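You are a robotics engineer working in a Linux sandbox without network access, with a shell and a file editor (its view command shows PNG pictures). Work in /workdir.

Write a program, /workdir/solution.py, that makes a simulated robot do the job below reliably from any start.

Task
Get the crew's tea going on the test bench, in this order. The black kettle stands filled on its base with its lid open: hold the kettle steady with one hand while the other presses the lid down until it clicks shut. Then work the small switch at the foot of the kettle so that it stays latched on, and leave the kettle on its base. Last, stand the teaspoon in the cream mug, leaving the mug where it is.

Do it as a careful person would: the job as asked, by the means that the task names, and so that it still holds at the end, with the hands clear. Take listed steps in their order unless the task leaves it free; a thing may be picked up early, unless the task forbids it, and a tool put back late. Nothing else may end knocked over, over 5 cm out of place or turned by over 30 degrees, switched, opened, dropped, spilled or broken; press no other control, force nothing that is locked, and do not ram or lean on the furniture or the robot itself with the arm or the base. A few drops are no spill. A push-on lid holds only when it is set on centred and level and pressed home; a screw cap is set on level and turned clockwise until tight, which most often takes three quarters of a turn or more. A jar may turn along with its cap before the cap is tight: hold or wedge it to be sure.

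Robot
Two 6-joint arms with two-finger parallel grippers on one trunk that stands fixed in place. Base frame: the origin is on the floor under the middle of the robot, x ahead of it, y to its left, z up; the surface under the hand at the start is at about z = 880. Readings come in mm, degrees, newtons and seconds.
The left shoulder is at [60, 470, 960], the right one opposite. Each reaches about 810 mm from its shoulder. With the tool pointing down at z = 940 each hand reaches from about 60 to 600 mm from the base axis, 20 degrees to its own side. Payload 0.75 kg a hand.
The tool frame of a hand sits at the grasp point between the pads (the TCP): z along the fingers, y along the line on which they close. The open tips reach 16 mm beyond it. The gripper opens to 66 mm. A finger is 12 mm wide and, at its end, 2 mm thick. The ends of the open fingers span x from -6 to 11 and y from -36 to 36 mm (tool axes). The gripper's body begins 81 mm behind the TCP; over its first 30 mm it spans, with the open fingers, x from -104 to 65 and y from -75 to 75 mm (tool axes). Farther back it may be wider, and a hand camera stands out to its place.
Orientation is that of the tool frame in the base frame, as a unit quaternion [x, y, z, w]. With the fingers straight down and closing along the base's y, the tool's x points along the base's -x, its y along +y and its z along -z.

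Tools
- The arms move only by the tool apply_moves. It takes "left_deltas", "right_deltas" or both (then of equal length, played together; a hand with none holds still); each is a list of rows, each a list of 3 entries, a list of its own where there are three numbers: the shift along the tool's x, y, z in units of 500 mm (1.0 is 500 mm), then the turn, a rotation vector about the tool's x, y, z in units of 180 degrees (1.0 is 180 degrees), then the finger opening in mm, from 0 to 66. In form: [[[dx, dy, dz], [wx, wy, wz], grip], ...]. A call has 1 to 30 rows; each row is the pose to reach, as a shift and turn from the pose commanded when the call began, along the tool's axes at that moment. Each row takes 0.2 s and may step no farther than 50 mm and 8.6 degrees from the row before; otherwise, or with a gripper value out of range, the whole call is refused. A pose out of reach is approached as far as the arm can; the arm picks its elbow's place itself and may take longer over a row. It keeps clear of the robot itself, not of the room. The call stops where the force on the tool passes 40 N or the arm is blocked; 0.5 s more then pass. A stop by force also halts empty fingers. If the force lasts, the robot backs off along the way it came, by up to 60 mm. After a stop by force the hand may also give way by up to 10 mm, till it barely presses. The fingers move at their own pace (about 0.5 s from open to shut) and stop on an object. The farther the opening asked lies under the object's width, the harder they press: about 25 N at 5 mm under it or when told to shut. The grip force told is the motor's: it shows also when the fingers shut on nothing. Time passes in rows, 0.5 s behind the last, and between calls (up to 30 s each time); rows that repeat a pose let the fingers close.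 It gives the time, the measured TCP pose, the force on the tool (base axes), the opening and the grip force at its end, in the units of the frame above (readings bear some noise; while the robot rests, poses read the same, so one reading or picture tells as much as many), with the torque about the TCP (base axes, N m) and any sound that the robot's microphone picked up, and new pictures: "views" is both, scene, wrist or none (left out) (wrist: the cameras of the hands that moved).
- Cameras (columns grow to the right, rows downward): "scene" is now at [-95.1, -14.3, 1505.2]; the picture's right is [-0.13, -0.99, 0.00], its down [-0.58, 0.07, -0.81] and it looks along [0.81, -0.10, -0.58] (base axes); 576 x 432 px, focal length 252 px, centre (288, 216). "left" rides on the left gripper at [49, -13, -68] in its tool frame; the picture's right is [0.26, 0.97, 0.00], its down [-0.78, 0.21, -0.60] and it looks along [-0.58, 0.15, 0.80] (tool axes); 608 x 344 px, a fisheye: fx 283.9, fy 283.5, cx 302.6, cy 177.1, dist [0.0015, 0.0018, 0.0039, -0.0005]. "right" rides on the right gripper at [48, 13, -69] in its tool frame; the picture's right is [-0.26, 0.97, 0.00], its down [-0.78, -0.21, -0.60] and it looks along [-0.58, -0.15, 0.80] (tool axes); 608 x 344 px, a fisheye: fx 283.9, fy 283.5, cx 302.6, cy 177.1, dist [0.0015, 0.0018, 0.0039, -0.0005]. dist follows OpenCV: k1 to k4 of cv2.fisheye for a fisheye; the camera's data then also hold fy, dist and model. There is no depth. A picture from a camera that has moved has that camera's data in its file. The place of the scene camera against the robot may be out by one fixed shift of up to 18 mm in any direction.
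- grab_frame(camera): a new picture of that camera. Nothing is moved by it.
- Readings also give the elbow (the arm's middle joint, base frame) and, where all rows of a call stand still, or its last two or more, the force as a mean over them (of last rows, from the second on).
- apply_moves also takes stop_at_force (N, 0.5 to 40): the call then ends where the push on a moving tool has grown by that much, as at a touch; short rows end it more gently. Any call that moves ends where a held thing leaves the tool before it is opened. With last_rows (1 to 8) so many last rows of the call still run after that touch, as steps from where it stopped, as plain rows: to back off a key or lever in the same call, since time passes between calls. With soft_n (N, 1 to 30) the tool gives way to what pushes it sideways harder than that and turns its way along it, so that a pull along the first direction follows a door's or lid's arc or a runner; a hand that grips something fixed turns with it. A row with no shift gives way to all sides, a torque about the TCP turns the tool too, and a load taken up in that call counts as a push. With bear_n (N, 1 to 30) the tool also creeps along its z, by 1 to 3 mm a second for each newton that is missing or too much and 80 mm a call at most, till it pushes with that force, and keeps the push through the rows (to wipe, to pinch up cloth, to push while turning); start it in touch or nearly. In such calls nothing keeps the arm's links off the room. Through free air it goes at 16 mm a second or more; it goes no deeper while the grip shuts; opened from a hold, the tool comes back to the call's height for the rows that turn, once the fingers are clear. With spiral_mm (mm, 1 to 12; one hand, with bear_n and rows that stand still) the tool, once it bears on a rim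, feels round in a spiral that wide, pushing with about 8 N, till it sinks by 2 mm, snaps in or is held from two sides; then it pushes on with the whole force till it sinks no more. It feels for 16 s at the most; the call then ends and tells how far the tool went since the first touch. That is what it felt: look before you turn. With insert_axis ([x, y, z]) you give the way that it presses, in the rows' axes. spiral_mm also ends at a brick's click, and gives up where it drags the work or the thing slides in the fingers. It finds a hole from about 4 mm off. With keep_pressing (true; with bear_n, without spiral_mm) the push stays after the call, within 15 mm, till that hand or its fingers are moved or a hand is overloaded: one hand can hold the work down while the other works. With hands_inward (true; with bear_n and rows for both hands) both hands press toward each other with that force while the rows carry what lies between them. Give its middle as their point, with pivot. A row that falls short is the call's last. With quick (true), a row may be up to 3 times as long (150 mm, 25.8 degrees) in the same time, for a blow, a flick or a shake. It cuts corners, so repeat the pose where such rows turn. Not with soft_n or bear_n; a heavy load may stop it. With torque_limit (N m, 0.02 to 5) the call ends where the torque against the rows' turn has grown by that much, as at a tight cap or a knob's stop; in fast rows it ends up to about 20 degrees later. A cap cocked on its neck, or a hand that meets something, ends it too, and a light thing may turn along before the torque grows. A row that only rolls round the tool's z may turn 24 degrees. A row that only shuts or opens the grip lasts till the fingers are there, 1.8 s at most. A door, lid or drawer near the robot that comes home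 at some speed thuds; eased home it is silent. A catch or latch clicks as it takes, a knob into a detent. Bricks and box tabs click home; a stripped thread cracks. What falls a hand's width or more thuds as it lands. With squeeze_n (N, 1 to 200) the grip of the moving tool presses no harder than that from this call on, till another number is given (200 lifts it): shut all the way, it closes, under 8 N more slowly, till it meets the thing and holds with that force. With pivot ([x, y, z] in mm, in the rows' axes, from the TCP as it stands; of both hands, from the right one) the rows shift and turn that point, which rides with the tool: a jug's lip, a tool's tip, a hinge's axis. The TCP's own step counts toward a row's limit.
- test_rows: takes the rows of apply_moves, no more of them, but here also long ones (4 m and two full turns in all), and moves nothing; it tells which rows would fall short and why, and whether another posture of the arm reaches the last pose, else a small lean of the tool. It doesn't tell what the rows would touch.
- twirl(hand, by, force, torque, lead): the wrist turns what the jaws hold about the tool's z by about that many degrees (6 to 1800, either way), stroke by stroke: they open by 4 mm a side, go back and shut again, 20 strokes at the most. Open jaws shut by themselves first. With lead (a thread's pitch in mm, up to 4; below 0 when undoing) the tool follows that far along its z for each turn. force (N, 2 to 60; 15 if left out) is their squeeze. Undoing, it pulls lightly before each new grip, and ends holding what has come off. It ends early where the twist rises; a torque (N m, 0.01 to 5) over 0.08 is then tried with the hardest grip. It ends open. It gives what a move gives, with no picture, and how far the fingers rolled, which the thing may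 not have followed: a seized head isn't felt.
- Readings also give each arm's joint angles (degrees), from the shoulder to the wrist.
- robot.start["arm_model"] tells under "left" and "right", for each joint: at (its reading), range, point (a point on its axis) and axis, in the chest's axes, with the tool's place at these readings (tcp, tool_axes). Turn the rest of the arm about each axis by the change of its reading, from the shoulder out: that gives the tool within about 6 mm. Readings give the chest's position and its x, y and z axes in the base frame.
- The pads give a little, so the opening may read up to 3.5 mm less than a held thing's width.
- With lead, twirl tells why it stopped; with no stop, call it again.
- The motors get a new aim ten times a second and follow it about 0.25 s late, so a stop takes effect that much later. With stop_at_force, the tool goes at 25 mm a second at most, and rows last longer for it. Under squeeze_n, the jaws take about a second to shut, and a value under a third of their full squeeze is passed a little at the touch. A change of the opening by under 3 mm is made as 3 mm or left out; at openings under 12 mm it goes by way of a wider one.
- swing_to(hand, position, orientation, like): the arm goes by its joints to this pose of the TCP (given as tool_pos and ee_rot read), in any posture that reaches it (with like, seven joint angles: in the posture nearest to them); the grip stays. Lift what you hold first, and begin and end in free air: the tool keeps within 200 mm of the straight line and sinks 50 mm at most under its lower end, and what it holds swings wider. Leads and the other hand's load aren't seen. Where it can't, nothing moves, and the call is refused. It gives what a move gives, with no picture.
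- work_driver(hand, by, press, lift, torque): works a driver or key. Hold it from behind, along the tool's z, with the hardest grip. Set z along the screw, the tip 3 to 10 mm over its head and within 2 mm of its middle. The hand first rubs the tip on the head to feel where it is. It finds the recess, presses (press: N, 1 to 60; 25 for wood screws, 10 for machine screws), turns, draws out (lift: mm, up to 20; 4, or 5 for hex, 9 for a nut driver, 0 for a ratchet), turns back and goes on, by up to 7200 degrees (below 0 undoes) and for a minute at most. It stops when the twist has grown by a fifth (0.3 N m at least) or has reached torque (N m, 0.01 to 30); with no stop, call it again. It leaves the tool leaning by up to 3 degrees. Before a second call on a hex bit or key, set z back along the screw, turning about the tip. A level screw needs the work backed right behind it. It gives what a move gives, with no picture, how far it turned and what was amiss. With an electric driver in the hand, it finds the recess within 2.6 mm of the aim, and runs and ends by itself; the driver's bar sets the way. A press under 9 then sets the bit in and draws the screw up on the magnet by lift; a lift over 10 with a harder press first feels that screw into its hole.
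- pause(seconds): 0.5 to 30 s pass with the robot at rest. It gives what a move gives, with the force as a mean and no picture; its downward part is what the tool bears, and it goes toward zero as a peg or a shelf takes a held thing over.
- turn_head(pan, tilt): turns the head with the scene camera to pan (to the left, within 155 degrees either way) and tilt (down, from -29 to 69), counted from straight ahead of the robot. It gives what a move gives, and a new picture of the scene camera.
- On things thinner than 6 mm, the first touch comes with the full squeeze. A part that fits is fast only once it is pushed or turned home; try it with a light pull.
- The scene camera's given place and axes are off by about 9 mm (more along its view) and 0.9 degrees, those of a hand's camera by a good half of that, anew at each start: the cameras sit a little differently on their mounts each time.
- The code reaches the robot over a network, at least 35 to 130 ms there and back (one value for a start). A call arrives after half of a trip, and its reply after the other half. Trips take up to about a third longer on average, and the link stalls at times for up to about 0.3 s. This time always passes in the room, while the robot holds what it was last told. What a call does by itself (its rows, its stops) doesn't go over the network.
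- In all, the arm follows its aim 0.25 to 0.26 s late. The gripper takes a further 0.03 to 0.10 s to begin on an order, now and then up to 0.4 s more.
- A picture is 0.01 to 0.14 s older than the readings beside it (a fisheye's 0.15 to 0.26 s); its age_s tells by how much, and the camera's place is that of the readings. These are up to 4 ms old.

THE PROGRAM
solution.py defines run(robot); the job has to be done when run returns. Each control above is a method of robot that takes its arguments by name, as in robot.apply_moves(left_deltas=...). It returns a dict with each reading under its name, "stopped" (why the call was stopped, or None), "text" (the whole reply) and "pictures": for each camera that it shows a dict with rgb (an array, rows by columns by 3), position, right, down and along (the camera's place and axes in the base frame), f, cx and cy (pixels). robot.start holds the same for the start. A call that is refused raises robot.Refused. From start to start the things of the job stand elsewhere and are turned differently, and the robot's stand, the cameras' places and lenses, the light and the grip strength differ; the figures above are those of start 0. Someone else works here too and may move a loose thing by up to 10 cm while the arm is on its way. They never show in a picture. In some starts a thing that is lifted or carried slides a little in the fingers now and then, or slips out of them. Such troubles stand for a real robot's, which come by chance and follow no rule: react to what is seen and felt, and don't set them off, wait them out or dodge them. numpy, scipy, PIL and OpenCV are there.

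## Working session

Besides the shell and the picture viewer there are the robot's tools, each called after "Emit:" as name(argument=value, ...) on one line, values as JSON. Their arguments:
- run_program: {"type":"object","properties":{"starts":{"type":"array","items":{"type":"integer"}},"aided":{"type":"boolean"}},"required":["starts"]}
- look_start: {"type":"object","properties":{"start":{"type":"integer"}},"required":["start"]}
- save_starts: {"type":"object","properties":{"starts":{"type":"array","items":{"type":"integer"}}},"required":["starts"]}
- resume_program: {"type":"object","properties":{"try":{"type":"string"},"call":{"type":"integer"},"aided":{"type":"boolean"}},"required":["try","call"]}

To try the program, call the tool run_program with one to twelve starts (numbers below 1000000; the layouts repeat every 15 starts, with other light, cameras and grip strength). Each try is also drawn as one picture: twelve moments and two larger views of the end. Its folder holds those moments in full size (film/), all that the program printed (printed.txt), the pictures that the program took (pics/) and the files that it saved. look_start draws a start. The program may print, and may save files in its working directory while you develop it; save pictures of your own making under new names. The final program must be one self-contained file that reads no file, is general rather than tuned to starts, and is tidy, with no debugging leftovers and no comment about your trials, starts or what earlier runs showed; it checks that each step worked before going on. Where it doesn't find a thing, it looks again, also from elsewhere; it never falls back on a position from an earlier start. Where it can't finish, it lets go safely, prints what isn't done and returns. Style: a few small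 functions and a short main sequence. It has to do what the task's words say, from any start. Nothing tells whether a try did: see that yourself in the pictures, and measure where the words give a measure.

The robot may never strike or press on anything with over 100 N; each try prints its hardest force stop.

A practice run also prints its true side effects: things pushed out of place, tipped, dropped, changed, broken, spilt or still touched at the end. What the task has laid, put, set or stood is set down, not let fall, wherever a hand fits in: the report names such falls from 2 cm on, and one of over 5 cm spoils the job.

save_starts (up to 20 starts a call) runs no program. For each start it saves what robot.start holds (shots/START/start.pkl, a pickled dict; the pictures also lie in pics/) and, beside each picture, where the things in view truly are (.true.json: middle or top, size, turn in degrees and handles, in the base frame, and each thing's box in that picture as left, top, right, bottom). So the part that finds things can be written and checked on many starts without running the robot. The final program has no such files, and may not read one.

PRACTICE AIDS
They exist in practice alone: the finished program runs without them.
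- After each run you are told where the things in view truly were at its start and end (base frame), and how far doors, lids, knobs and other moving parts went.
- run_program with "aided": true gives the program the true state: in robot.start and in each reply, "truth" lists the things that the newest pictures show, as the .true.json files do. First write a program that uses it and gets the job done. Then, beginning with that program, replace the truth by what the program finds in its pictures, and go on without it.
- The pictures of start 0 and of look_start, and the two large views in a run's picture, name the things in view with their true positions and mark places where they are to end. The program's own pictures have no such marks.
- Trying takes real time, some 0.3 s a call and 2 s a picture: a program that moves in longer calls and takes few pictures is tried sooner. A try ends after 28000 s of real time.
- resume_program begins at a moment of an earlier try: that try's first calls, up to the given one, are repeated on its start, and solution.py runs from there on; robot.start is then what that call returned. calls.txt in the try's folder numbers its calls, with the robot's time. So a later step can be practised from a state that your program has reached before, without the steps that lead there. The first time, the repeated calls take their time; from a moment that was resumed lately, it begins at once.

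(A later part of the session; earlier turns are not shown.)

Emit:
run_program(starts=[173,174,175,176,177,178,179])

```text
start 173: the program ran to its end; ended at 162 s after 82 calls; force stops 0; side effects: none; picture: runs/055_start173/film.png
truly, at the start (base frame, mm): kettle middle [420.0, 19.0, 994.0], turned -90.0 degrees; kettle lid middle [421.0, -3.0, 1152.0], turned to 81.7 degrees (shut 0.0, open 82.0); kettle switch middle [323.0, -5.0, 918.0], turned to 0.0 degrees (shut 0.0, open 14.0); teaspoon middle [317.0, -212.0, 887.0], turned -111.0 degrees; mug middle [469.0, -226.0, 927.0], turned -159.0 degrees; heat gun middle [599.0, 364.0, 908.0], turned -90.0 degrees; piston middle [560.0, 650.0, 902.0], turned -90.0 degrees; chain link middle [614.0, -481.0, 890.0], turned to 0.0 degrees (shut -50.0, open 50.0); chain link middle [617.0, -465.0, 890.0], turned to -0.0 degrees (shut -50.0, open 50.0); chain offcut middle [622.0, -442.0, 890.0], turned -101.0 degrees; chain link middle [626.0, -419.0, 890.0], turned to -0.0 degrees (shut -50.0, open 50.0); fairing fastener middle [590.0, -314.0, 886.0], turned -62.0 degrees; lid middle [660.0, -680.0, 1023.0], turned -90.0 degrees; sleeved sensor adaptor middle [645.0, 565.0, 886.0], turned -86.0 degrees
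truly, at the end (base frame, mm): kettle middle [422.0, 15.0, 994.0], turned -91.0 degrees; kettle lid middle [423.0, 43.0, 1095.0], turned to -0.0 degrees (shut 0.0, open 82.0); kettle switch middle [326.0, -6.0, 909.0], turned to 14.0 degrees (shut 0.0, open 14.0); teaspoon middle [485.0, -197.0, 952.0], turned -102.0 degrees; mug middle [471.0, -227.0, 927.0], turned -158.0 degrees; fairing fastener middle [590.0, -314.0, 886.0], turned -62.0 degrees; chain link middle [626.0, -419.0, 890.0], turned to -0.0 degrees (shut -50.0, open 50.0); chain offcut middle [622.0, -442.0, 890.0], turned -101.0 degrees; fairing fastener middle [650.0, -302.0, 886.0], turned -76.0 degrees; chain link middle [685.0, -419.0, 890.0], turned to 0.0 degrees (shut -50.0, open 50.0); chain offcut middle [689.0, -442.0, 890.0], turned -81.0 degrees; fairing fastener middle [710.0, -290.0, 886.0], turned -90.0 degrees; chain link middle [695.0, -481.0, 890.0], turned to -0.0 degrees (shut -50.0, open 50.0); used brake pad middle [621.0, -130.0, 883.0], turned -102.0 degrees; sample cup middle [690.0, -580.0, 903.0], turned -90.0 degrees; heat gun trigger middle [578.0, 394.0, 907.0], slid to -0.0 (shut 0.0, open 4.0)
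truly, parts that move: kettle lid turns from 0 (shut) to 82 (open) degrees: 81.7 at the start, -0 to 81.9 on the way, -0 at the end; kettle switch turns from 0 (shut) to 14 (open) degrees: 0 at the start, 0 to 14 on the way, 14 at the end; chain link turns from -50 (shut) to 50 (open) degrees: 0 at the start, 0 to 0 on the way, 0 at the end; chain link turns from -50 (shut) to 50 (open) degrees: -0 at the start, -0 to -0 on the way, -0 at the end; chain link turns from -50 (shut) to 50 (open) degrees: -0 at the start, -0 to -0 on the way, -0 at the end; chain link turns from -50 (shut) to 50 (open) degrees: -0 at the start, -0 to -0 on the way, -0 at the end; gauge power switch turns from 0 (shut) to 90 (open) degrees: 0 at the start, 0 to 0 on the way, 0 at the end; heat gun trigger slides from 0 (shut) to 4 (open) mm: -0 at the start, -0 to -0 on the way, -0 at the end
The lid is shut, the kettle was switched on and the spoon stands in the mug.

start 174: the program ran to its end; ended at 161 s after 80 calls; force stops 0; side effects: none; picture: runs/055_start174/film.png
truly, at the start (base frame, mm): kettle middle [370.0, 119.0, 994.0], turned -90.0 degrees; kettle lid middle [371.0, 97.0, 1152.0], turned to 81.7 degrees (shut 0.0, open 82.0); kettle switch middle [273.0, 95.0, 918.0], turned to 0.0 degrees (shut 0.0, open 14.0); teaspoon middle [244.0, -134.0, 887.0], turned 86.0 degrees; mug middle [387.0, -189.0, 927.0], turned -28.0 degrees; heat gun trigger middle [528.0, 494.0, 907.0], slid to -0.0 (shut 0.0, open 4.0); heat gun middle [549.0, 464.0, 908.0], turned -90.0 degrees; lid middle [610.0, -580.0, 1023.0], turned -90.0 degrees; chain link middle [564.0, -381.0, 890.0], turned to 0.0 degrees (shut -50.0, open 50.0); chain link middle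 [567.0, -365.0, 890.0], turned to -0.0 degrees (shut -50.0, open 50.0); brake fluid bottle middle [610.0, -580.0, 954.0], turned -90.0 degrees; tool battery pack middle [580.0, 340.0, 911.0], turned -86.0 degrees; chain offcut middle [572.0, -342.0, 890.0], turned -101.0 degrees; workshop rag middle [500.0, -690.0, 883.0], its own corners [[420.0, -629.0, 881.0], [420.0, -635.0, 883.0], [423.0, -635.0, 884.0], [427.0, -630.0, 886.0]], 27% lying open; chain link middle [576.0, -319.0, 890.0], turned to -0.0 degrees (shut -50.0, open 50.0); kettle base middle [370.0, 150.0, 891.0], turned -90.0 degrees
truly, at the end (base frame, mm): kettle middle [372.0, 120.0, 994.0], turned -89.0 degrees; kettle lid middle [372.0, 148.0, 1095.0], turned to -0.0 degrees (shut 0.0, open 82.0); kettle switch middle [277.0, 96.0, 909.0], turned to 14.0 degrees (shut 0.0, open 14.0); teaspoon middle [377.0, -159.0, 951.0], turned -103.0 degrees; mug middle [387.0, -189.0, 927.0], turned -28.0 degrees; fairing fastener middle [540.0, -214.0, 886.0], turned -62.0 degrees; chain link middle [567.0, -365.0, 890.0], turned to -0.0 degrees (shut -50.0, open 50.0); chain link middle [564.0, -381.0, 890.0], turned to 0.0 degrees (shut -50.0, open 50.0); chain offcut middle [572.0, -342.0, 890.0], turned -101.0 degrees; chain link middle [576.0, -319.0, 890.0], turned to -0.0 degrees (shut -50.0, open 50.0); heat gun trigger middle [528.0, 494.0, 907.0], slid to -0.0 (shut 0.0, open 4.0); heat gun middle [549.0, 464.0, 908.0], turned -90.0 degrees; fairing fastener middle [600.0, -202.0, 886.0], turned -76.0 degrees; chain link middle [635.0, -319.0, 890.0], turned to 0.0 degrees (shut -50.0, open 50.0); chain offcut middle [639.0, -342.0, 890.0], turned -81.0 degrees; chain link middle [645.0,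 -381.0, 890.0], turned to -0.0 degrees (shut -50.0, open 50.0)
truly, parts that move: kettle lid turns from 0 (shut) to 82 (open) degrees: 81.7 at the start, -0 to 82 on the way, -0 at the end; kettle switch turns from 0 (shut) to 14 (open) degrees: 0 at the start, 0 to 14 on the way, 14 at the end; heat gun trigger slides from 0 (shut) to 4 (open) mm: -0 at the start, -0 to -0 on the way, -0 at the end; chain link turns from -50 (shut) to 50 (open) degrees: 0 at the start, 0 to 0 on the way, 0 at the end; chain link turns from -50 (shut) to 50 (open) degrees: -0 at the start, -0 to -0 on the way, -0 at the end; chain link turns from -50 (shut) to 50 (open) degrees: -0 at the start, -0 to -0 on the way, -0 at the end; chain link turns from -50 (shut) to 50 (open) degrees: 0 at the start, 0 to 0 on the way, 0 at the end; chain link turns from -50 (shut) to 50 (open) degrees: -0 at the start, -0 to -0 on the way, -0 at the end
The lid is shut, the kettle was switched on and the spoon stands in the mug.

start 175: the program ran to its end; ended at 149 s after 75 calls; force stops 0; side effects: none; picture: runs/055_start175/film.png
truly, at the start (base frame, mm): kettle middle [370.0, 69.0, 994.0], turned -90.0 degrees; kettle lid middle [371.0, 47.0, 1152.0], turned to 81.7 degrees (shut 0.0, open 82.0); kettle switch middle [273.0, 45.0, 918.0], turned to 0.0 degrees (shut 0.0, open 14.0); teaspoon middle [309.0, -88.0, 887.0], turned 1.0 degrees; mug middle [391.0, -272.0, 927.0], turned -77.0 degrees; heat gun trigger middle [528.0, 444.0, 907.0], slid to -0.0 (shut 0.0, open 4.0); heat gun middle [549.0, 414.0, 908.0], turned -90.0 degrees; lid middle [610.0, -630.0, 1023.0], turned -90.0 degrees; chain link middle [564.0, -431.0, 890.0], turned to 0.0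 degrees (shut -50.0, open 50.0); chain link middle [567.0, -415.0, 890.0], turned to -0.0 degrees (shut -50.0, open 50.0); chain offcut middle [572.0, -392.0, 890.0], turned -101.0 degrees; chain link middle [576.0, -369.0, 890.0], turned to -0.0 degrees (shut -50.0, open 50.0); piston middle [510.0, 700.0, 902.0], turned -90.0 degrees; brake fluid bottle middle [610.0, -630.0, 954.0], turned -90.0 degrees; fairing fastener middle [540.0, -264.0, 886.0], turned -62.0 degrees; tool battery pack middle [580.0, 290.0, 911.0], turned -86.0 degrees
truly, at the end (base frame, mm): kettle middle [374.0, 70.0, 994.0], turned -91.0 degrees; kettle lid middle [374.0, 98.0, 1095.0], turned to -0.0 degrees (shut 0.0, open 82.0); kettle switch middle [278.0, 48.0, 909.0], turned to 14.0 degrees (shut 0.0, open 14.0); teaspoon middle [400.0, -237.0, 951.0], turned -114.0 degrees; mug middle [391.0, -272.0, 927.0], turned -77.0 degrees; heat gun trigger middle [528.0, 444.0, 907.0], slid to -0.0 (shut 0.0, open 4.0); fairing fastener middle [540.0, -264.0, 886.0], turned -62.0 degrees; heat gun middle [549.0, 414.0, 908.0], turned -90.0 degrees; chain offcut middle [572.0, -392.0, 890.0], turned -101.0 degrees; chain link middle [567.0, -415.0, 890.0], turned to -0.0 degrees (shut -50.0, open 50.0); chain link middle [576.0, -369.0, 890.0], turned to -0.0 degrees (shut -50.0, open 50.0); chain link middle [564.0, -431.0, 890.0], turned to 0.0 degrees (shut -50.0, open 50.0); fairing fastener middle [600.0, -252.0, 886.0], turned -76.0 degrees; chain link middle [635.0, -369.0, 890.0], turned to 0.0 degrees (shut -50.0, open 50.0); chain offcut middle [639.0, -392.0, 890.0], turned -81.0 degrees; lid middle [610.0, -630.0, 1023.0], turned -90.0 degrees
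truly, parts that move: kettle lid turns from 0 (shut) to 82 (open) degrees: 81.7 at the start, -0 to 82 on the way, -0 at the end; kettle switch turns from 0 (shut) to 14 (open) degrees: 0 at the start, 0 to 14 on the way, 14 at the end; heat gun trigger slides from 0 (shut) to 4 (open) mm: -0 at the start, -0 to -0 on the way, -0 at the end; chain link turns from -50 (shut) to 50 (open) degrees: 0 at the start, 0 to 0 on the way, 0 at the end; chain link turns from -50 (shut) to 50 (open) degrees: -0 at the start, -0 to -0 on the way, -0 at the end; chain link turns from -50 (shut) to 50 (open) degrees: -0 at the start, -0 to -0 on the way, -0 at the end; chain link turns from -50 (shut) to 50 (open) degrees: -0 at the start, -0 to -0 on the way, -0 at the end; chain link turns from -50 (shut) to 50 (open) degrees: 0 at the start, 0 to 0 on the way, 0 at the end
The lid is shut, the kettle was switched on and the spoon stands in the mug.

start 176: the program ran to its end; ended at 160 s after 85 calls; force stops 0; side effects: none; picture: runs/055_start176/film.png
truly, at the start (base frame, mm): kettle middle [470.0, 69.0, 994.0], turned -90.0 degrees; kettle lid middle [471.0, 47.0, 1152.0], turned to 81.7 degrees (shut 0.0, open 82.0); kettle switch middle [373.0, 45.0, 918.0], turned to 0.0 degrees (shut 0.0, open 14.0); teaspoon middle [360.0, -71.0, 887.0], turned 2.0 degrees; mug middle [500.0, -240.0, 927.0], turned -44.0 degrees; heat gun middle [649.0, 414.0, 908.0], turned -90.0 degrees
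truly, at the end (base frame, mm): kettle middle [467.0, 69.0, 994.0], turned -90.0 degrees; kettle lid middle [468.0, 97.0, 1095.0], turned to -0.0 degrees (shut 0.0, open 82.0); kettle switch middle [372.0, 46.0, 909.0], turned to 14.0 degrees (shut 0.0, open 14.0); teaspoon middle [497.0, -213.0, 949.0], turned -112.0 degrees; mug middle [500.0, -240.0, 927.0], turned -44.0 degrees; fairing fastener middle [640.0, -264.0, 886.0], turned -62.0 degrees; chain offcut middle [672.0, -392.0, 890.0], turned -101.0 degrees; chain link middle [664.0, -431.0, 890.0], turned to 0.0 degrees (shut -50.0, open 50.0); chain link middle [676.0, -369.0, 890.0], turned to -0.0 degrees (shut -50.0, open 50.0); fairing fastener middle [700.0, -252.0, 886.0], turned -76.0 degrees; chain offcut middle [739.0, -392.0, 890.0], turned -81.0 degrees; chain link middle [745.0, -431.0, 890.0], turned to -0.0 degrees (shut -50.0, open 50.0); lid middle [710.0, -630.0, 1023.0], turned -90.0 degrees; sample cup middle [740.0, -530.0, 903.0], turned -90.0 degrees; fairing fastener middle [760.0, -240.0, 886.0], turned -90.0 degrees; heat gun trigger middle [628.0, 444.0, 907.0], slid to -0.0 (shut 0.0, open 4.0)
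truly, parts that move: kettle lid turns from 0 (shut) to 82 (open) degrees: 81.7 at the start, -0 to 82 on the way, -0 at the end; kettle switch turns from 0 (shut) to 14 (open) degrees: 0 at the start, 0 to 14 on the way, 14 at the end; chain link turns from -50 (shut) to 50 (open) degrees: -0 at the start, -0 to -0 on the way, -0 at the end; gauge power switch turns from 0 (shut) to 90 (open) degrees: 0 at the start, 0 to 0 on the way, 0 at the end; heat gun trigger slides from 0 (shut) to 4 (open) mm: -0 at the start, -0 to -0 on the way, -0 at the end; chain link turns from -50 (shut) to 50 (open) degrees: -0 at the start, -0 to -0 on the way, -0 at the end; chain link turns from -50 (shut) to 50 (open) degrees: 0 at the start, 0 to 0 on the way, 0 at the end; chain link turns from -50 (shut) to 50 (open) degrees: -0 at the start, -0 to -0 on the way, -0 at the end
The lid is shut, the kettle was switched on and the spoon stands in the mug.

start 177: the program ran to its end; ended at 163 s after 83 calls; force stops 0; side effects: none; picture: runs/055_start177/film.png
truly, at the start (base frame, mm): kettle middle [370.0, 19.0, 994.0], turned -90.0 degrees; kettle lid middle [371.0, -3.0, 1152.0], turned to 81.7 degrees (shut 0.0, open 82.0); kettle switch middle [273.0, -5.0, 918.0], turned to 0.0 degrees (shut 0.0, open 14.0); teaspoon middle [274.0, -247.0, 887.0], turned -62.0 degrees; mug middle [481.0, -160.0, 927.0], turned 179.0 degrees; heat gun trigger middle [528.0, 394.0, 907.0], slid to -0.0 (shut 0.0, open 4.0); heat gun middle [549.0, 364.0, 908.0], turned -90.0 degrees; chain link middle [564.0, -481.0, 890.0], turned to 0.0 degrees (shut -50.0, open 50.0); piston middle [510.0, 650.0, 902.0], turned -90.0 degrees; chain link middle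 [567.0, -465.0, 890.0], turned to -0.0 degrees (shut -50.0, open 50.0); chain offcut middle [572.0, -442.0, 890.0], turned -101.0 degrees; chain link middle [576.0, -419.0, 890.0], turned to -0.0 degrees (shut -50.0, open 50.0); lid middle [610.0, -680.0, 1023.0], turned -90.0 degrees; fairing fastener middle [540.0, -314.0, 886.0], turned -62.0 degrees; sleeved sensor adaptor middle [595.0, 565.0, 886.0], turned -86.0 degrees; brake fluid bottle middle [610.0, -680.0, 954.0], turned -90.0 degrees
truly, at the end (base frame, mm): kettle middle [371.0, 18.0, 994.0], turned -92.0 degrees; kettle lid middle [372.0, 46.0, 1095.0], turned to -0.0 degrees (shut 0.0, open 82.0); kettle switch middle [275.0, -3.0, 909.0], turned to 14.0 degrees (shut 0.0, open 14.0); teaspoon middle [502.0, -137.0, 952.0], turned -96.0 degrees; mug middle [481.0, -160.0, 927.0], turned 179.0 degrees; fairing fastener middle [540.0, -314.0, 886.0], turned -62.0 degrees; fairing fastener middle [600.0, -302.0, 886.0], turned -76.0 degrees; chain offcut middle [572.0, -442.0, 890.0], turned -101.0 degrees; chain link middle [567.0, -465.0, 890.0], turned to -0.0 degrees (shut -50.0, open 50.0); fairing fastener middle [660.0, -290.0, 886.0], turned -90.0 degrees; used brake pad middle [571.0, -130.0, 883.0], turned -102.0 degrees; chain link middle [564.0, -481.0, 890.0], turned to 0.0 degrees (shut -50.0, open 50.0); brake pad middle [651.0, -120.0, 884.0], turned -85.0 degrees; gauge power switch middle [768.0, -160.0, 1012.0], turned to 0.0 degrees (shut 0.0, open 90.0); rivet press ram middle [800.0, -320.0, 1015.0], slid to -0.0 (shut 0.0, open 46.0); rivet press lever middle [800.0, -356.0, 1162.0], turned to -0.0 degrees (shut 0.0, open 80.0)
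truly, parts that move: kettle lid turns from 0 (shut) to 82 (open) degrees: 81.7 at the start, -0 to 82 on the way, -0 at the end; kettle switch turns from 0 (shut) to 14 (open) degrees: 0 at the start, 0 to 14 on the way, 14 at the end; heat gun trigger slides from 0 (shut) to 4 (open) mm: -0 at the start, -0 to -0 on the way, -0 at the end; chain link turns from -50 (shut) to 50 (open) degrees: 0 at the start, 0 to 0 on the way, 0 at the end; chain link turns from -50 (shut) to 50 (open) degrees: -0 at the start, -0 to -0 on the way, -0 at the end; chain link turns from -50 (shut) to 50 (open) degrees: -0 at the start, -0 to -0 on the way, -0 at the end; chain link turns from -50 (shut) to 50 (open) degrees: 0 at the start, 0 to 0 on the way, 0 at the end; gauge power switch turns from 0 (shut) to 90 (open) degrees: 0 at the start, 0 to 0 on the way, 0 at the end
The lid is shut, the kettle was switched on and the spoon stands in the mug.

start 178: the program ran to its end; ended at 154 s after 81 calls; force stops 0; side effects: none; picture: runs/055_start178/film.png
truly, at the start (base frame, mm): kettle middle [370.0, 69.0, 994.0], turned -90.0 degrees; kettle lid middle [371.0, 47.0, 1152.0], turned to 81.7 degrees (shut 0.0, open 82.0); kettle switch middle [273.0, 45.0, 918.0], turned to 0.0 degrees (shut 0.0, open 14.0); teaspoon middle [284.0, -153.0, 887.0], turned -73.0 degrees; mug middle [448.0, -145.0, 927.0], turned -92.0 degrees; heat gun trigger middle [528.0, 444.0, 907.0], slid to -0.0 (shut 0.0, open 4.0); heat gun middle [549.0, 414.0, 908.0], turned -90.0 degrees; lid middle [610.0, -630.0, 1023.0], turned -90.0 degrees; chain link middle [564.0, -431.0, 890.0], turned to 0.0 degrees (shut -50.0, open 50.0); chain link middle [567.0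, -415.0, 890.0], turned to -0.0 degrees (shut -50.0, open 50.0); chain offcut middle [572.0, -392.0, 890.0], turned -101.0 degrees; chain link middle [576.0, -369.0, 890.0], turned to -0.0 degrees (shut -50.0, open 50.0); piston middle [510.0, 700.0, 902.0], turned -90.0 degrees; brake fluid bottle middle [610.0, -630.0, 954.0], turned -90.0 degrees; tool battery pack middle [580.0, 290.0, 911.0], turned -86.0 degrees; fairing fastener middle [540.0, -264.0, 886.0], turned -62.0 degrees
truly, at the end (base frame, mm): kettle middle [369.0, 71.0, 994.0], turned -89.0 degrees; kettle lid middle [369.0, 99.0, 1095.0], turned to -0.0 degrees (shut 0.0, open 82.0); kettle switch middle [273.0, 46.0, 909.0], turned to 14.0 degrees (shut 0.0, open 14.0); teaspoon middle [445.0, -99.0, 952.0], turned -93.0 degrees; mug middle [444.0, -140.0, 927.0], turned -94.0 degrees; fairing fastener middle [540.0, -264.0, 886.0], turned -62.0 degrees; chain link middle [576.0, -369.0, 890.0], turned to -0.0 degrees (shut -50.0, open 50.0); fairing fastener middle [600.0, -252.0, 886.0], turned -76.0 degrees; chain offcut middle [572.0, -392.0, 890.0], turned -101.0 degrees; chain link middle [567.0, -415.0, 890.0], turned to -0.0 degrees (shut -50.0, open 50.0); chain link middle [564.0, -431.0, 890.0], turned to 0.0 degrees (shut -50.0, open 50.0); ride height shim middle [495.0, -40.0, 883.0], turned -90.0 degrees; used brake pad middle [571.0, -80.0, 883.0], turned -102.0 degrees; fairing fastener middle [660.0, -240.0, 886.0], turned -90.0 degrees; heat gun trigger middle [528.0, 444.0, 907.0], slid to -0.0 (shut 0.0, open 4.0); heat gun middle [549.0, 414.0, 908.0], turned -90.0 degrees
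truly, parts that move: kettle lid turns from 0 (shut) to 82 (open) degrees: 81.7 at the start, -0 to 81.9 on the way, -0 at the end; kettle switch turns from 0 (shut) to 14 (open) degrees: 0 at the start, 0 to 14 on the way, 14 at the end; heat gun trigger slides from 0 (shut) to 4 (open) mm: -0 at the start, -0 to -0 on the way, -0 at the end; chain link turns from -50 (shut) to 50 (open) degrees: 0 at the start, 0 to 0 on the way, 0 at the end; chain link turns from -50 (shut) to 50 (open) degrees: -0 at the start, -0 to -0 on the way, -0 at the end; chain link turns from -50 (shut) to 50 (open) degrees: -0 at the start, -0 to -0 on the way, -0 at the end; chain link turns from -50 (shut) to 50 (open) degrees: -0 at the start, -0 to -0 on the way, -0 at the end; gauge power switch turns from 0 (shut) to 90 (open) degrees: 0 at the start, 0 to 0 on the way, 0 at the end
The lid is shut, the kettle was switched on and the spoon stands in the mug.

start 179: the program ran to its end; ended at 154 s after 81 calls; force stops 0; side effects: none; picture: runs/055_start179/film.png
truly, at the start (base frame, mm): kettle middle [370.0, 69.0, 994.0], turned -90.0 degrees; kettle lid middle [371.0, 47.0, 1152.0], turned to 81.7 degrees (shut 0.0, open 82.0); kettle switch middle [273.0, 45.0, 918.0], turned to 0.0 degrees (shut 0.0, open 14.0); teaspoon middle [386.0, -124.0, 887.0], turned 92.0 degrees; mug middle [365.0, -278.0, 927.0], turned 69.0 degrees; heat gun trigger middle [528.0, 444.0, 907.0], slid to -0.0 (shut 0.0, open 4.0); heat gun middle [549.0, 414.0, 908.0], turned -90.0 degrees; lid middle [610.0, -630.0, 1023.0], turned -90.0 degrees; chain link middle [564.0, -431.0, 890.0], turned to 0.0 degrees (shut -50.0, open 50.0); chain link middle [567.0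, -415.0, 890.0], turned to -0.0 degrees (shut -50.0, open 50.0); chain offcut middle [572.0, -392.0, 890.0], turned -101.0 degrees; chain link middle [576.0, -369.0, 890.0], turned to -0.0 degrees (shut -50.0, open 50.0); piston middle [510.0, 700.0, 902.0], turned -90.0 degrees; brake fluid bottle middle [610.0, -630.0, 954.0], turned -90.0 degrees; tool battery pack middle [580.0, 290.0, 911.0], turned -86.0 degrees; fairing fastener middle [540.0, -264.0, 886.0], turned -62.0 degrees
truly, at the end (base frame, mm): kettle middle [372.0, 70.0, 994.0], turned -91.0 degrees; kettle lid middle [373.0, 98.0, 1095.0], turned to -0.0 degrees (shut 0.0, open 82.0); kettle switch middle [276.0, 48.0, 909.0], turned to 14.0 degrees (shut 0.0, open 14.0); teaspoon middle [369.0, -278.0, 950.0], turned -120.0 degrees; mug middle [365.0, -278.0, 927.0], turned 69.0 degrees; chain link middle [564.0, -431.0, 890.0], turned to 0.0 degrees (shut -50.0, open 50.0); chain link middle [567.0, -415.0, 890.0], turned to -0.0 degrees (shut -50.0, open 50.0); chain offcut middle [572.0, -392.0, 890.0], turned -101.0 degrees; chain link middle [576.0, -369.0, 890.0], turned to -0.0 degrees (shut -50.0, open 50.0); heat gun middle [549.0, 414.0, 908.0], turned -90.0 degrees; lid middle [610.0, -630.0, 1023.0], turned -90.0 degrees; fairing fastener middle [540.0, -264.0, 886.0], turned -62.0 degrees; brake fluid bottle middle [610.0, -630.0, 954.0], turned -90.0 degrees; chain offcut middle [639.0, -392.0, 890.0], turned -81.0 degrees; chain link middle [642.0, -415.0, 890.0], turned to 0.0 degrees (shut -50.0, open 50.0); sample cup middle [640.0, -530.0, 903.0], turned -90.0 degrees
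truly, parts that move: kettle lid turns from 0 (shut) to 82 (open) degrees: 81.7 at the start, -0 to 82 on the way, -0 at the end; kettle switch turns from 0 (shut) to 14 (open) degrees: 0 at the start, 0 to 14 on the way, 14 at the end; heat gun trigger slides from 0 (shut) to 4 (open) mm: -0 at the start, -0 to -0 on the way, -0 at the end; chain link turns from -50 (shut) to 50 (open) degrees: 0 at the start, 0 to 0 on the way, 0 at the end; chain link turns from -50 (shut) to 50 (open) degrees: -0 at the start, -0 to -0 on the way, -0 at the end; chain link turns from -50 (shut) to 50 (open) degrees: -0 at the start, -0 to -0 on the way, -0 at the end; chain link turns from -50 (shut) to 50 (open) degrees: -0 at the start, -0 to -0 on the way, -0 at the end; chain link turns from -50 (shut) to 50 (open) degrees: 0 at the start, 0 to 0 on the way, 0 at the end
The lid is shut, the kettle was switched on and the spoon stands in the mug.
```

View /workdir/runs/054_start171/film.png

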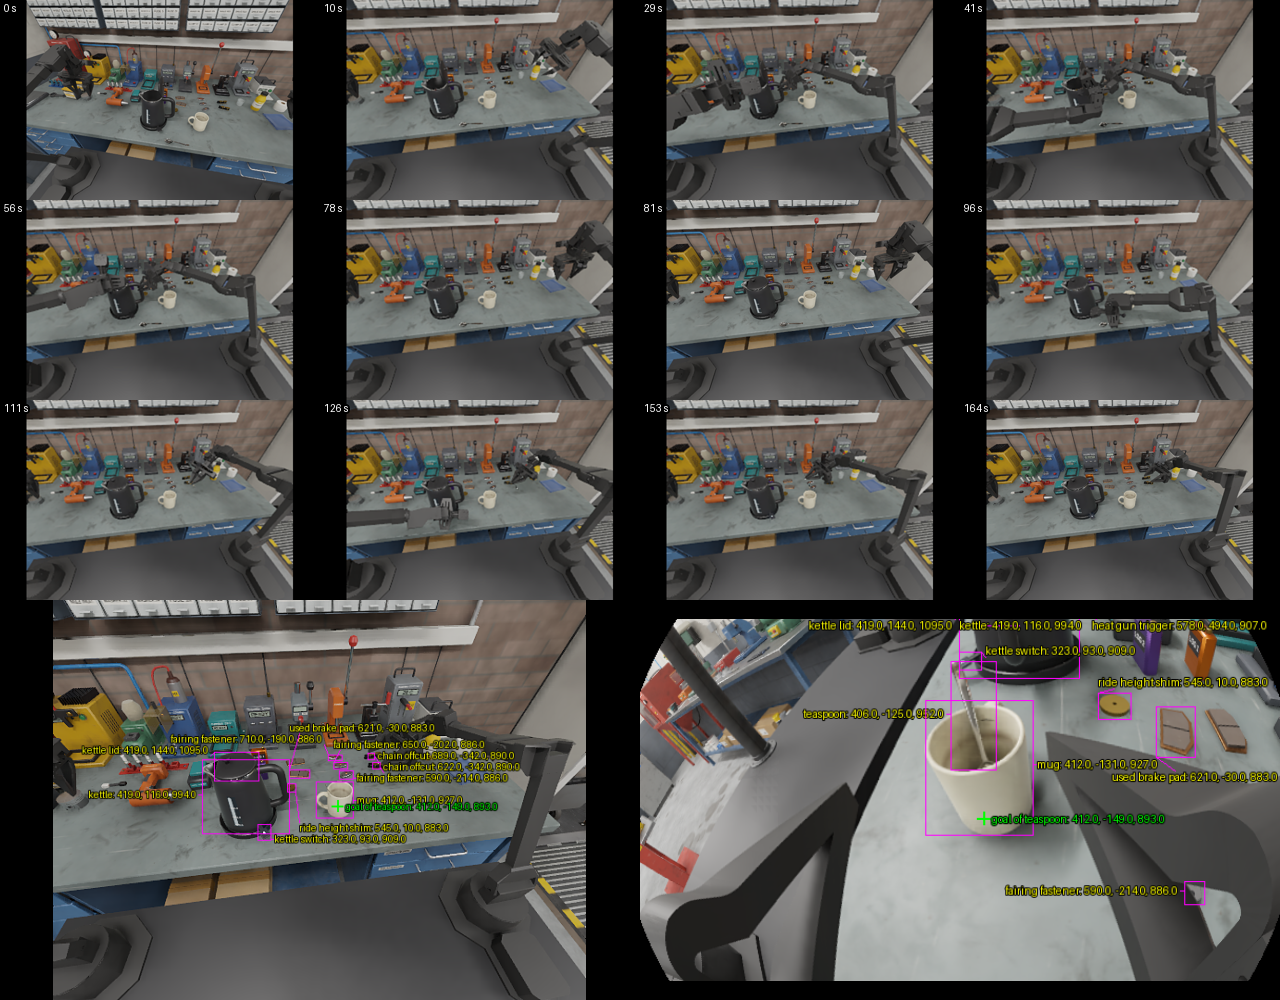

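Emit:
run_program(starts=[149,150,152,155,163])

```text
start 149: the program ran to its end; ended at 173 s after 95 calls; force stops 0; side effects: none; picture: runs/056_start149/film.png
truly, at the start (base frame, mm): kettle middle [370.0, 69.0, 994.0], turned -90.0 degrees; kettle lid middle [371.0, 47.0, 1152.0], turned to 81.7 degrees (shut 0.0, open 82.0); kettle switch middle [273.0, 45.0, 918.0], turned to 0.0 degrees (shut 0.0, open 14.0); teaspoon middle [386.0, -124.0, 887.0], turned 92.0 degrees; mug middle [365.0, -278.0, 927.0], turned 69.0 degrees; heat gun trigger middle [528.0, 444.0, 907.0], slid to -0.0 (shut 0.0, open 4.0); heat gun middle [549.0, 414.0, 908.0], turned -90.0 degrees; lid middle [610.0, -630.0, 1023.0], turned -90.0 degrees; chain link middle [564.0, -431.0, 890.0], turned to 0.0 degrees (shut -50.0, open 50.0); chain link middle [567.0, -415.0, 890.0], turned to -0.0 degrees (shut -50.0, open 50.0); chain offcut middle [572.0, -392.0, 890.0], turned -101.0 degrees; chain link middle [576.0, -369.0, 890.0], turned to -0.0 degrees (shut -50.0, open 50.0); piston middle [510.0, 700.0, 902.0], turned -90.0 degrees; brake fluid bottle middle [610.0, -630.0, 954.0], turned -90.0 degrees; tool battery pack middle [580.0, 290.0, 911.0], turned -86.0 degrees; fairing fastener middle [540.0, -264.0, 886.0], turned -62.0 degrees
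truly, at the end (base frame, mm): kettle middle [372.0, 68.0, 994.0], turned -92.0 degrees; kettle lid middle [374.0, 96.0, 1095.0], turned to -0.0 degrees (shut 0.0, open 82.0); kettle switch middle [276.0, 48.0, 909.0], turned to 14.0 degrees (shut 0.0, open 14.0); teaspoon middle [382.0, -304.0, 948.0], turned 162.0 degrees; mug middle [370.0, -278.0, 927.0], turned 71.0 degrees; chain link middle [564.0, -431.0, 890.0], turned to 0.0 degrees (shut -50.0, open 50.0); chain link middle [567.0, -415.0, 890.0], turned to -0.0 degrees (shut -50.0, open 50.0); chain offcut middle [572.0, -392.0, 890.0], turned -101.0 degrees; chain link middle [576.0, -369.0, 890.0], turned to -0.0 degrees (shut -50.0, open 50.0); fairing fastener middle [540.0, -264.0, 886.0], turned -62.0 degrees; heat gun middle [549.0, 414.0, 908.0], turned -90.0 degrees; lid middle [610.0, -630.0, 1023.0], turned -90.0 degrees; brake fluid bottle middle [610.0, -630.0, 954.0], turned -90.0 degrees; chain offcut middle [639.0, -392.0, 890.0], turned -81.0 degrees; chain link middle [635.0, -369.0, 890.0], turned to 0.0 degrees (shut -50.0, open 50.0); chain link middle [645.0, -431.0, 890.0], turned to -0.0 degrees (shut -50.0, open 50.0)
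truly, parts that move: kettle lid turns from 0 (shut) to 82 (open) degrees: 81.7 at the start, -0 to 82 on the way, -0 at the end; kettle switch turns from 0 (shut) to 14 (open) degrees: 0 at the start, 0 to 14 on the way, 14 at the end; heat gun trigger slides from 0 (shut) to 4 (open) mm: -0 at the start, -0 to -0 on the way, -0 at the end; chain link turns from -50 (shut) to 50 (open) degrees: 0 at the start, 0 to 0 on the way, 0 at the end; chain link turns from -50 (shut) to 50 (open) degrees: -0 at the start, -0 to -0 on the way, -0 at the end; chain link turns from -50 (shut) to 50 (open) degrees: -0 at the start, -0 to -0 on the way, -0 at the end; chain link turns from -50 (shut) to 50 (open) degrees: -0 at the start, -0 to -0 on the way, -0 at the end; chain link turns from -50 (shut) to 50 (open) degrees: 0 at the start, 0 to 0 on the way, 0 at the end
the right hand was stopped: stopped in row 6 (right hand): the held thing left the tool; the commanded pose is now the measured one
The lid is shut, the kettle was switched on and the spoon stands in the mug.

start 150: the program ran to its end; ended at 148 s after 79 calls; force stops 0; side effects: none; picture: runs/056_start150/film.png
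truly, at the start (base frame, mm): kettle middle [420.0, 69.0, 994.0], turned -90.0 degrees; kettle lid middle [421.0, 47.0, 1152.0], turned to 81.7 degrees (shut 0.0, open 82.0); kettle switch middle [323.0, 45.0, 918.0], turned to 0.0 degrees (shut 0.0, open 14.0); teaspoon middle [413.0, -152.0, 887.0], turned -23.0 degrees; mug middle [367.0, -311.0, 927.0], turned -53.0 degrees; heat gun middle [599.0, 414.0, 908.0], turned -90.0 degrees; lid middle [660.0, -630.0, 1023.0], turned -90.0 degrees; chain link middle [614.0, -431.0, 890.0], turned to 0.0 degrees (shut -50.0, open 50.0); chain link middle [617.0, -415.0, 890.0], turned to -0.0 degrees (shut -50.0, open 50.0); chain offcut middle [622.0, -392.0, 890.0], turned -101.0 degrees; piston middle [560.0, 700.0, 902.0], turned -90.0 degrees; chain link middle [626.0, -369.0, 890.0], turned to -0.0 degrees (shut -50.0, open 50.0); brake fluid bottle middle [660.0, -630.0, 954.0], turned -90.0 degrees
truly, at the end (base frame, mm): kettle middle [419.0, 70.0, 994.0], turned -90.0 degrees; kettle lid middle [419.0, 98.0, 1095.0], turned to -0.0 degrees (shut 0.0, open 82.0); kettle switch middle [323.0, 47.0, 909.0], turned to 14.0 degrees (shut 0.0, open 14.0); teaspoon middle [351.0, -273.0, 952.0], turned -101.0 degrees; mug middle [367.0, -311.0, 927.0], turned -53.0 degrees; chain link middle [614.0, -431.0, 890.0], turned to 0.0 degrees (shut -50.0, open 50.0); chain link middle [617.0, -415.0, 890.0], turned to -0.0 degrees (shut -50.0, open 50.0); chain offcut middle [622.0, -392.0, 890.0], turned -101.0 degrees; heat gun middle [599.0, 414.0, 908.0], turned -90.0 degrees; chain link middle [626.0, -369.0, 890.0], turned to -0.0 degrees (shut -50.0, open 50.0); fairing fastener middle [590.0, -264.0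, 886.0], turned -62.0 degrees; lid middle [660.0, -630.0, 1023.0], turned -90.0 degrees; piston middle [560.0, 700.0, 902.0], turned -90.0 degrees; chain link middle [685.0, -369.0, 890.0], turned to 0.0 degrees (shut -50.0, open 50.0); chain offcut middle [689.0, -392.0, 890.0], turned -81.0 degrees; fairing fastener middle [650.0, -252.0, 886.0], turned -76.0 degrees
truly, parts that move: kettle lid turns from 0 (shut) to 82 (open) degrees: 81.7 at the start, -0 to 82 on the way, -0 at the end; kettle switch turns from 0 (shut) to 14 (open) degrees: 0 at the start, 0 to 14 on the way, 14 at the end; chain link turns from -50 (shut) to 50 (open) degrees: 0 at the start, 0 to 0 on the way, 0 at the end; chain link turns from -50 (shut) to 50 (open) degrees: -0 at the start, -0 to -0 on the way, -0 at the end; chain link turns from -50 (shut) to 50 (open) degrees: -0 at the start, -0 to -0 on the way, -0 at the end; chain link turns from -50 (shut) to 50 (open) degrees: -0 at the start, -0 to -0 on the way, -0 at the end; gauge power switch turns from 0 (shut) to 90 (open) degrees: 0 at the start, 0 to 0 on the way, 0 at the end; heat gun trigger slides from 0 (shut) to 4 (open) mm: -0 at the start, -0 to -0 on the way, -0 at the end
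The lid is shut, the kettle was switched on and the spoon stands in the mug.

start 152: the program ran to its end; ended at 147 s after 80 calls; force stops 0; side effects: none; picture: runs/056_start152/film.png
truly, at the start (base frame, mm): kettle middle [470.0, 69.0, 994.0], turned -90.0 degrees; kettle lid middle [471.0, 47.0, 1152.0], turned to 81.7 degrees (shut 0.0, open 82.0); kettle switch middle [373.0, 45.0, 918.0], turned to 0.0 degrees (shut 0.0, open 14.0); teaspoon middle [356.0, -170.0, 887.0], turned -34.0 degrees; mug middle [504.0, -247.0, 927.0], turned 19.0 degrees; heat gun middle [649.0, 414.0, 908.0], turned -90.0 degrees
truly, at the end (base frame, mm): kettle middle [472.0, 69.0, 994.0], turned -90.0 degrees; kettle lid middle [473.0, 97.0, 1095.0], turned to -0.0 degrees (shut 0.0, open 82.0); kettle switch middle [377.0, 45.0, 909.0], turned to 14.0 degrees (shut 0.0, open 14.0); teaspoon middle [486.0, -234.0, 949.0], turned -93.0 degrees; mug middle [504.0, -247.0, 927.0], turned 19.0 degrees; chain link middle [664.0, -431.0, 890.0], turned to 0.0 degrees (shut -50.0, open 50.0); chain link middle [667.0, -415.0, 890.0], turned to -0.0 degrees (shut -50.0, open 50.0); chain link middle [676.0, -369.0, 890.0], turned to -0.0 degrees (shut -50.0, open 50.0); fairing fastener middle [640.0, -264.0, 886.0], turned -62.0 degrees; fairing fastener middle [700.0, -252.0, 886.0], turned -76.0 degrees; lid middle [710.0, -630.0, 1023.0], turned -90.0 degrees; sample cup middle [740.0, -530.0, 903.0], turned -90.0 degrees; brake fluid bottle middle [710.0, -630.0, 954.0], turned -90.0 degrees; fairing fastener middle [760.0, -240.0, 886.0], turned -90.0 degrees; heat gun trigger middle [628.0, 444.0, 907.0], slid to -0.0 (shut 0.0, open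 4.0); heat gun middle [649.0, 414.0, 908.0], turned -90.0 degrees
truly, parts that move: kettle lid turns from 0 (shut) to 82 (open) degrees: 81.7 at the start, -0 to 81.9 on the way, -0 at the end; kettle switch turns from 0 (shut) to 14 (open) degrees: 0 at the start, 0 to 14 on the way, 14 at the end; chain link turns from -50 (shut) to 50 (open) degrees: -0 at the start, -0 to -0 on the way, 0 at the end; gauge power switch turns from 0 (shut) to 90 (open) degrees: 0 at the start, 0 to 0 on the way, 0 at the end; chain link turns from -50 (shut) to 50 (open) degrees: -0 at the start, -0 to -0 on the way, -0 at the end; chain link turns from -50 (shut) to 50 (open) degrees: 0 at the start, 0 to 0 on the way, 0 at the end; chain link turns from -50 (shut) to 50 (open) degrees: 0 at the start, 0 to 0 on the way, 0 at the end; chain link turns from -50 (shut) to 50 (open) degrees: -0 at the start, -0 to -0 on the way, -0 at the end
The lid is shut, the kettle was switched on and the spoon stands in the mug.

start 155: the program ran to its end; ended at 154 s after 83 calls; force stops 0; side effects: none; picture: runs/056_start155/film.png
truly, at the start (base frame, mm): kettle middle [370.0, 69.0, 994.0], turned -90.0 degrees; kettle lid middle [371.0, 47.0, 1152.0], turned to 81.7 degrees (shut 0.0, open 82.0); kettle switch middle [273.0, 45.0, 918.0], turned to 0.0 degrees (shut 0.0, open 14.0); teaspoon middle [245.0, -203.0, 887.0], turned 112.0 degrees; mug middle [427.0, -189.0, 927.0], turned 110.0 degrees; heat gun trigger middle [528.0, 444.0, 907.0], slid to -0.0 (shut 0.0, open 4.0); heat gun middle [549.0, 414.0, 908.0], turned -90.0 degrees; lid middle [610.0, -630.0, 1023.0], turned -90.0 degrees; chain link middle [564.0, -431.0, 890.0], turned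 to 0.0 degrees (shut -50.0, open 50.0); chain link middle [567.0, -415.0, 890.0], turned to -0.0 degrees (shut -50.0, open 50.0); chain offcut middle [572.0, -392.0, 890.0], turned -101.0 degrees; chain link middle [576.0, -369.0, 890.0], turned to -0.0 degrees (shut -50.0, open 50.0); piston middle [510.0, 700.0, 902.0], turned -90.0 degrees; brake fluid bottle middle [610.0, -630.0, 954.0], turned -90.0 degrees; tool battery pack middle [580.0, 290.0, 911.0], turned -86.0 degrees; sleeved sensor adaptor middle [595.0, 615.0, 886.0], turned -86.0 degrees
truly, at the end (base frame, mm): kettle middle [371.0, 68.0, 994.0], turned -91.0 degrees; kettle lid middle [372.0, 96.0, 1095.0], turned to -0.0 degrees (shut 0.0, open 82.0); kettle switch middle [275.0, 47.0, 909.0], turned to 14.0 degrees (shut 0.0, open 14.0); teaspoon middle [443.0, -183.0, 953.0], turned -136.0 degrees; mug middle [427.0, -189.0, 927.0], turned 111.0 degrees; chain link middle [576.0, -369.0, 890.0], turned to -0.0 degrees (shut -50.0, open 50.0); chain offcut middle [572.0, -392.0, 890.0], turned -101.0 degrees; chain link middle [564.0, -431.0, 890.0], turned to 0.0 degrees (shut -50.0, open 50.0); fairing fastener middle [600.0, -252.0, 886.0], turned -76.0 degrees; chain offcut middle [639.0, -392.0, 890.0], turned -81.0 degrees; chain link middle [645.0, -431.0, 890.0], turned to -0.0 degrees (shut -50.0, open 50.0); heat gun trigger middle [528.0, 444.0, 907.0], slid to -0.0 (shut 0.0, open 4.0); heat gun middle [549.0, 414.0, 908.0], turned -90.0 degrees; fairing fastener middle [660.0, -240.0, 886.0], turned -90.0 degrees; sample cup middle [640.0, -530.0, 903.0], turned -90.0 degrees; lid middle [610.0, -630.0, 1023.0], turned -90.0 degrees
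truly, parts that move: kettle lid turns from 0 (shut) to 82 (open) degrees: 81.7 at the start, -0 to 81.9 on the way, -0 at the end; kettle switch turns from 0 (shut) to 14 (open) degrees: 0 at the start, 0 to 14 on the way, 14 at the end; heat gun trigger slides from 0 (shut) to 4 (open) mm: -0 at the start, -0 to -0 on the way, -0 at the end; chain link turns from -50 (shut) to 50 (open) degrees: 0 at the start, 0 to 0 on the way, 0 at the end; chain link turns from -50 (shut) to 50 (open) degrees: -0 at the start, -0 to -0 on the way, -0 at the end; chain link turns from -50 (shut) to 50 (open) degrees: -0 at the start, -0 to -0 on the way, -0 at the end; chain link turns from -50 (shut) to 50 (open) degrees: -0 at the start, -0 to -0 on the way, -0 at the end; gauge power switch turns from 0 (shut) to 90 (open) degrees: 0 at the start, 0 to 0 on the way, 0 at the end
The lid is shut, the kettle was switched on and the spoon stands in the mug.

start 163: the program ran to its end; ended at 188 s after 112 calls; force stops 0; side effects: none; picture: runs/056_start163/film.png
truly, at the start (base frame, mm): kettle middle [370.0, 69.0, 994.0], turned -90.0 degrees; kettle lid middle [371.0, 47.0, 1152.0], turned to 81.7 degrees (shut 0.0, open 82.0); kettle switch middle [273.0, 45.0, 918.0], turned to 0.0 degrees (shut 0.0, open 14.0); teaspoon middle [284.0, -153.0, 887.0], turned -73.0 degrees; mug middle [448.0, -145.0, 927.0], turned -92.0 degrees; heat gun trigger middle [528.0, 444.0, 907.0], slid to -0.0 (shut 0.0, open 4.0); heat gun middle [549.0, 414.0, 908.0], turned -90.0 degrees; lid middle [610.0, -630.0, 1023.0], turned -90.0 degrees; chain link middle [564.0, -431.0, 890.0], turned to 0.0 degrees (shut -50.0, open 50.0); chain link middle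 [567.0, -415.0, 890.0], turned to -0.0 degrees (shut -50.0, open 50.0); chain offcut middle [572.0, -392.0, 890.0], turned -101.0 degrees; chain link middle [576.0, -369.0, 890.0], turned to -0.0 degrees (shut -50.0, open 50.0); piston middle [510.0, 700.0, 902.0], turned -90.0 degrees; brake fluid bottle middle [610.0, -630.0, 954.0], turned -90.0 degrees; tool battery pack middle [580.0, 290.0, 911.0], turned -86.0 degrees; fairing fastener middle [540.0, -264.0, 886.0], turned -62.0 degrees
truly, at the end (base frame, mm): kettle middle [367.0, 67.0, 994.0], turned -90.0 degrees; kettle lid middle [367.0, 95.0, 1095.0], turned to -0.0 degrees (shut 0.0, open 82.0); kettle switch middle [271.0, 44.0, 909.0], turned to 14.0 degrees (shut 0.0, open 14.0); teaspoon middle [448.0, -106.0, 951.0], turned -99.0 degrees; mug middle [448.0, -145.0, 927.0], turned -92.0 degrees; fairing fastener middle [540.0, -264.0, 886.0], turned -62.0 degrees; fairing fastener middle [600.0, -252.0, 886.0], turned -76.0 degrees; chain link middle [564.0, -431.0, 890.0], turned to 0.0 degrees (shut -50.0, open 50.0); ride height shim middle [495.0, -40.0, 883.0], turned -90.0 degrees; chain link middle [635.0, -369.0, 890.0], turned to 0.0 degrees (shut -50.0, open 50.0); used brake pad middle [571.0, -80.0, 883.0], turned -102.0 degrees; fairing fastener middle [660.0, -240.0, 886.0], turned -90.0 degrees; heat gun trigger middle [528.0, 444.0, 907.0], slid to -0.0 (shut 0.0, open 4.0); heat gun middle [549.0, 414.0, 908.0], turned -90.0 degrees; brake pad middle [651.0, -70.0, 884.0], turned -85.0 degrees; piston middle [510.0, 700.0, 902.0], turned -90.0 degrees
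truly, parts that move: kettle lid turns from 0 (shut) to 82 (open) degrees: 81.7 at the start, -0 to 81.8 on the way, -0 at the end; kettle switch turns from 0 (shut) to 14 (open) degrees: 0 at the start, 0 to 14 on the way, 14 at the end; heat gun trigger slides from 0 (shut) to 4 (open) mm: -0 at the start, -0 to -0 on the way, -0 at the end; chain link turns from -50 (shut) to 50 (open) degrees: 0 at the start, 0 to 0 on the way, 0 at the end; chain link turns from -50 (shut) to 50 (open) degrees: -0 at the start, -0 to -0 on the way, -0 at the end; chain link turns from -50 (shut) to 50 (open) degrees: -0 at the start, -0 to -0 on the way, -0 at the end; chain link turns from -50 (shut) to 50 (open) degrees: -0 at the start, -0 to -0 on the way, -0 at the end; chain link turns from -50 (shut) to 50 (open) degrees: 0 at the start, 0 to 0 on the way, 0 at the end
the right hand was stopped: stopped in row 7 (right hand): the held thing left the tool; the commanded pose is now the measured one
the right hand was stopped: stopped in row 7 (right hand): the held thing left the tool; the commanded pose is now the measured one
The lid is shut, the kettle was switched on and the spoon stands in the mug.
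```

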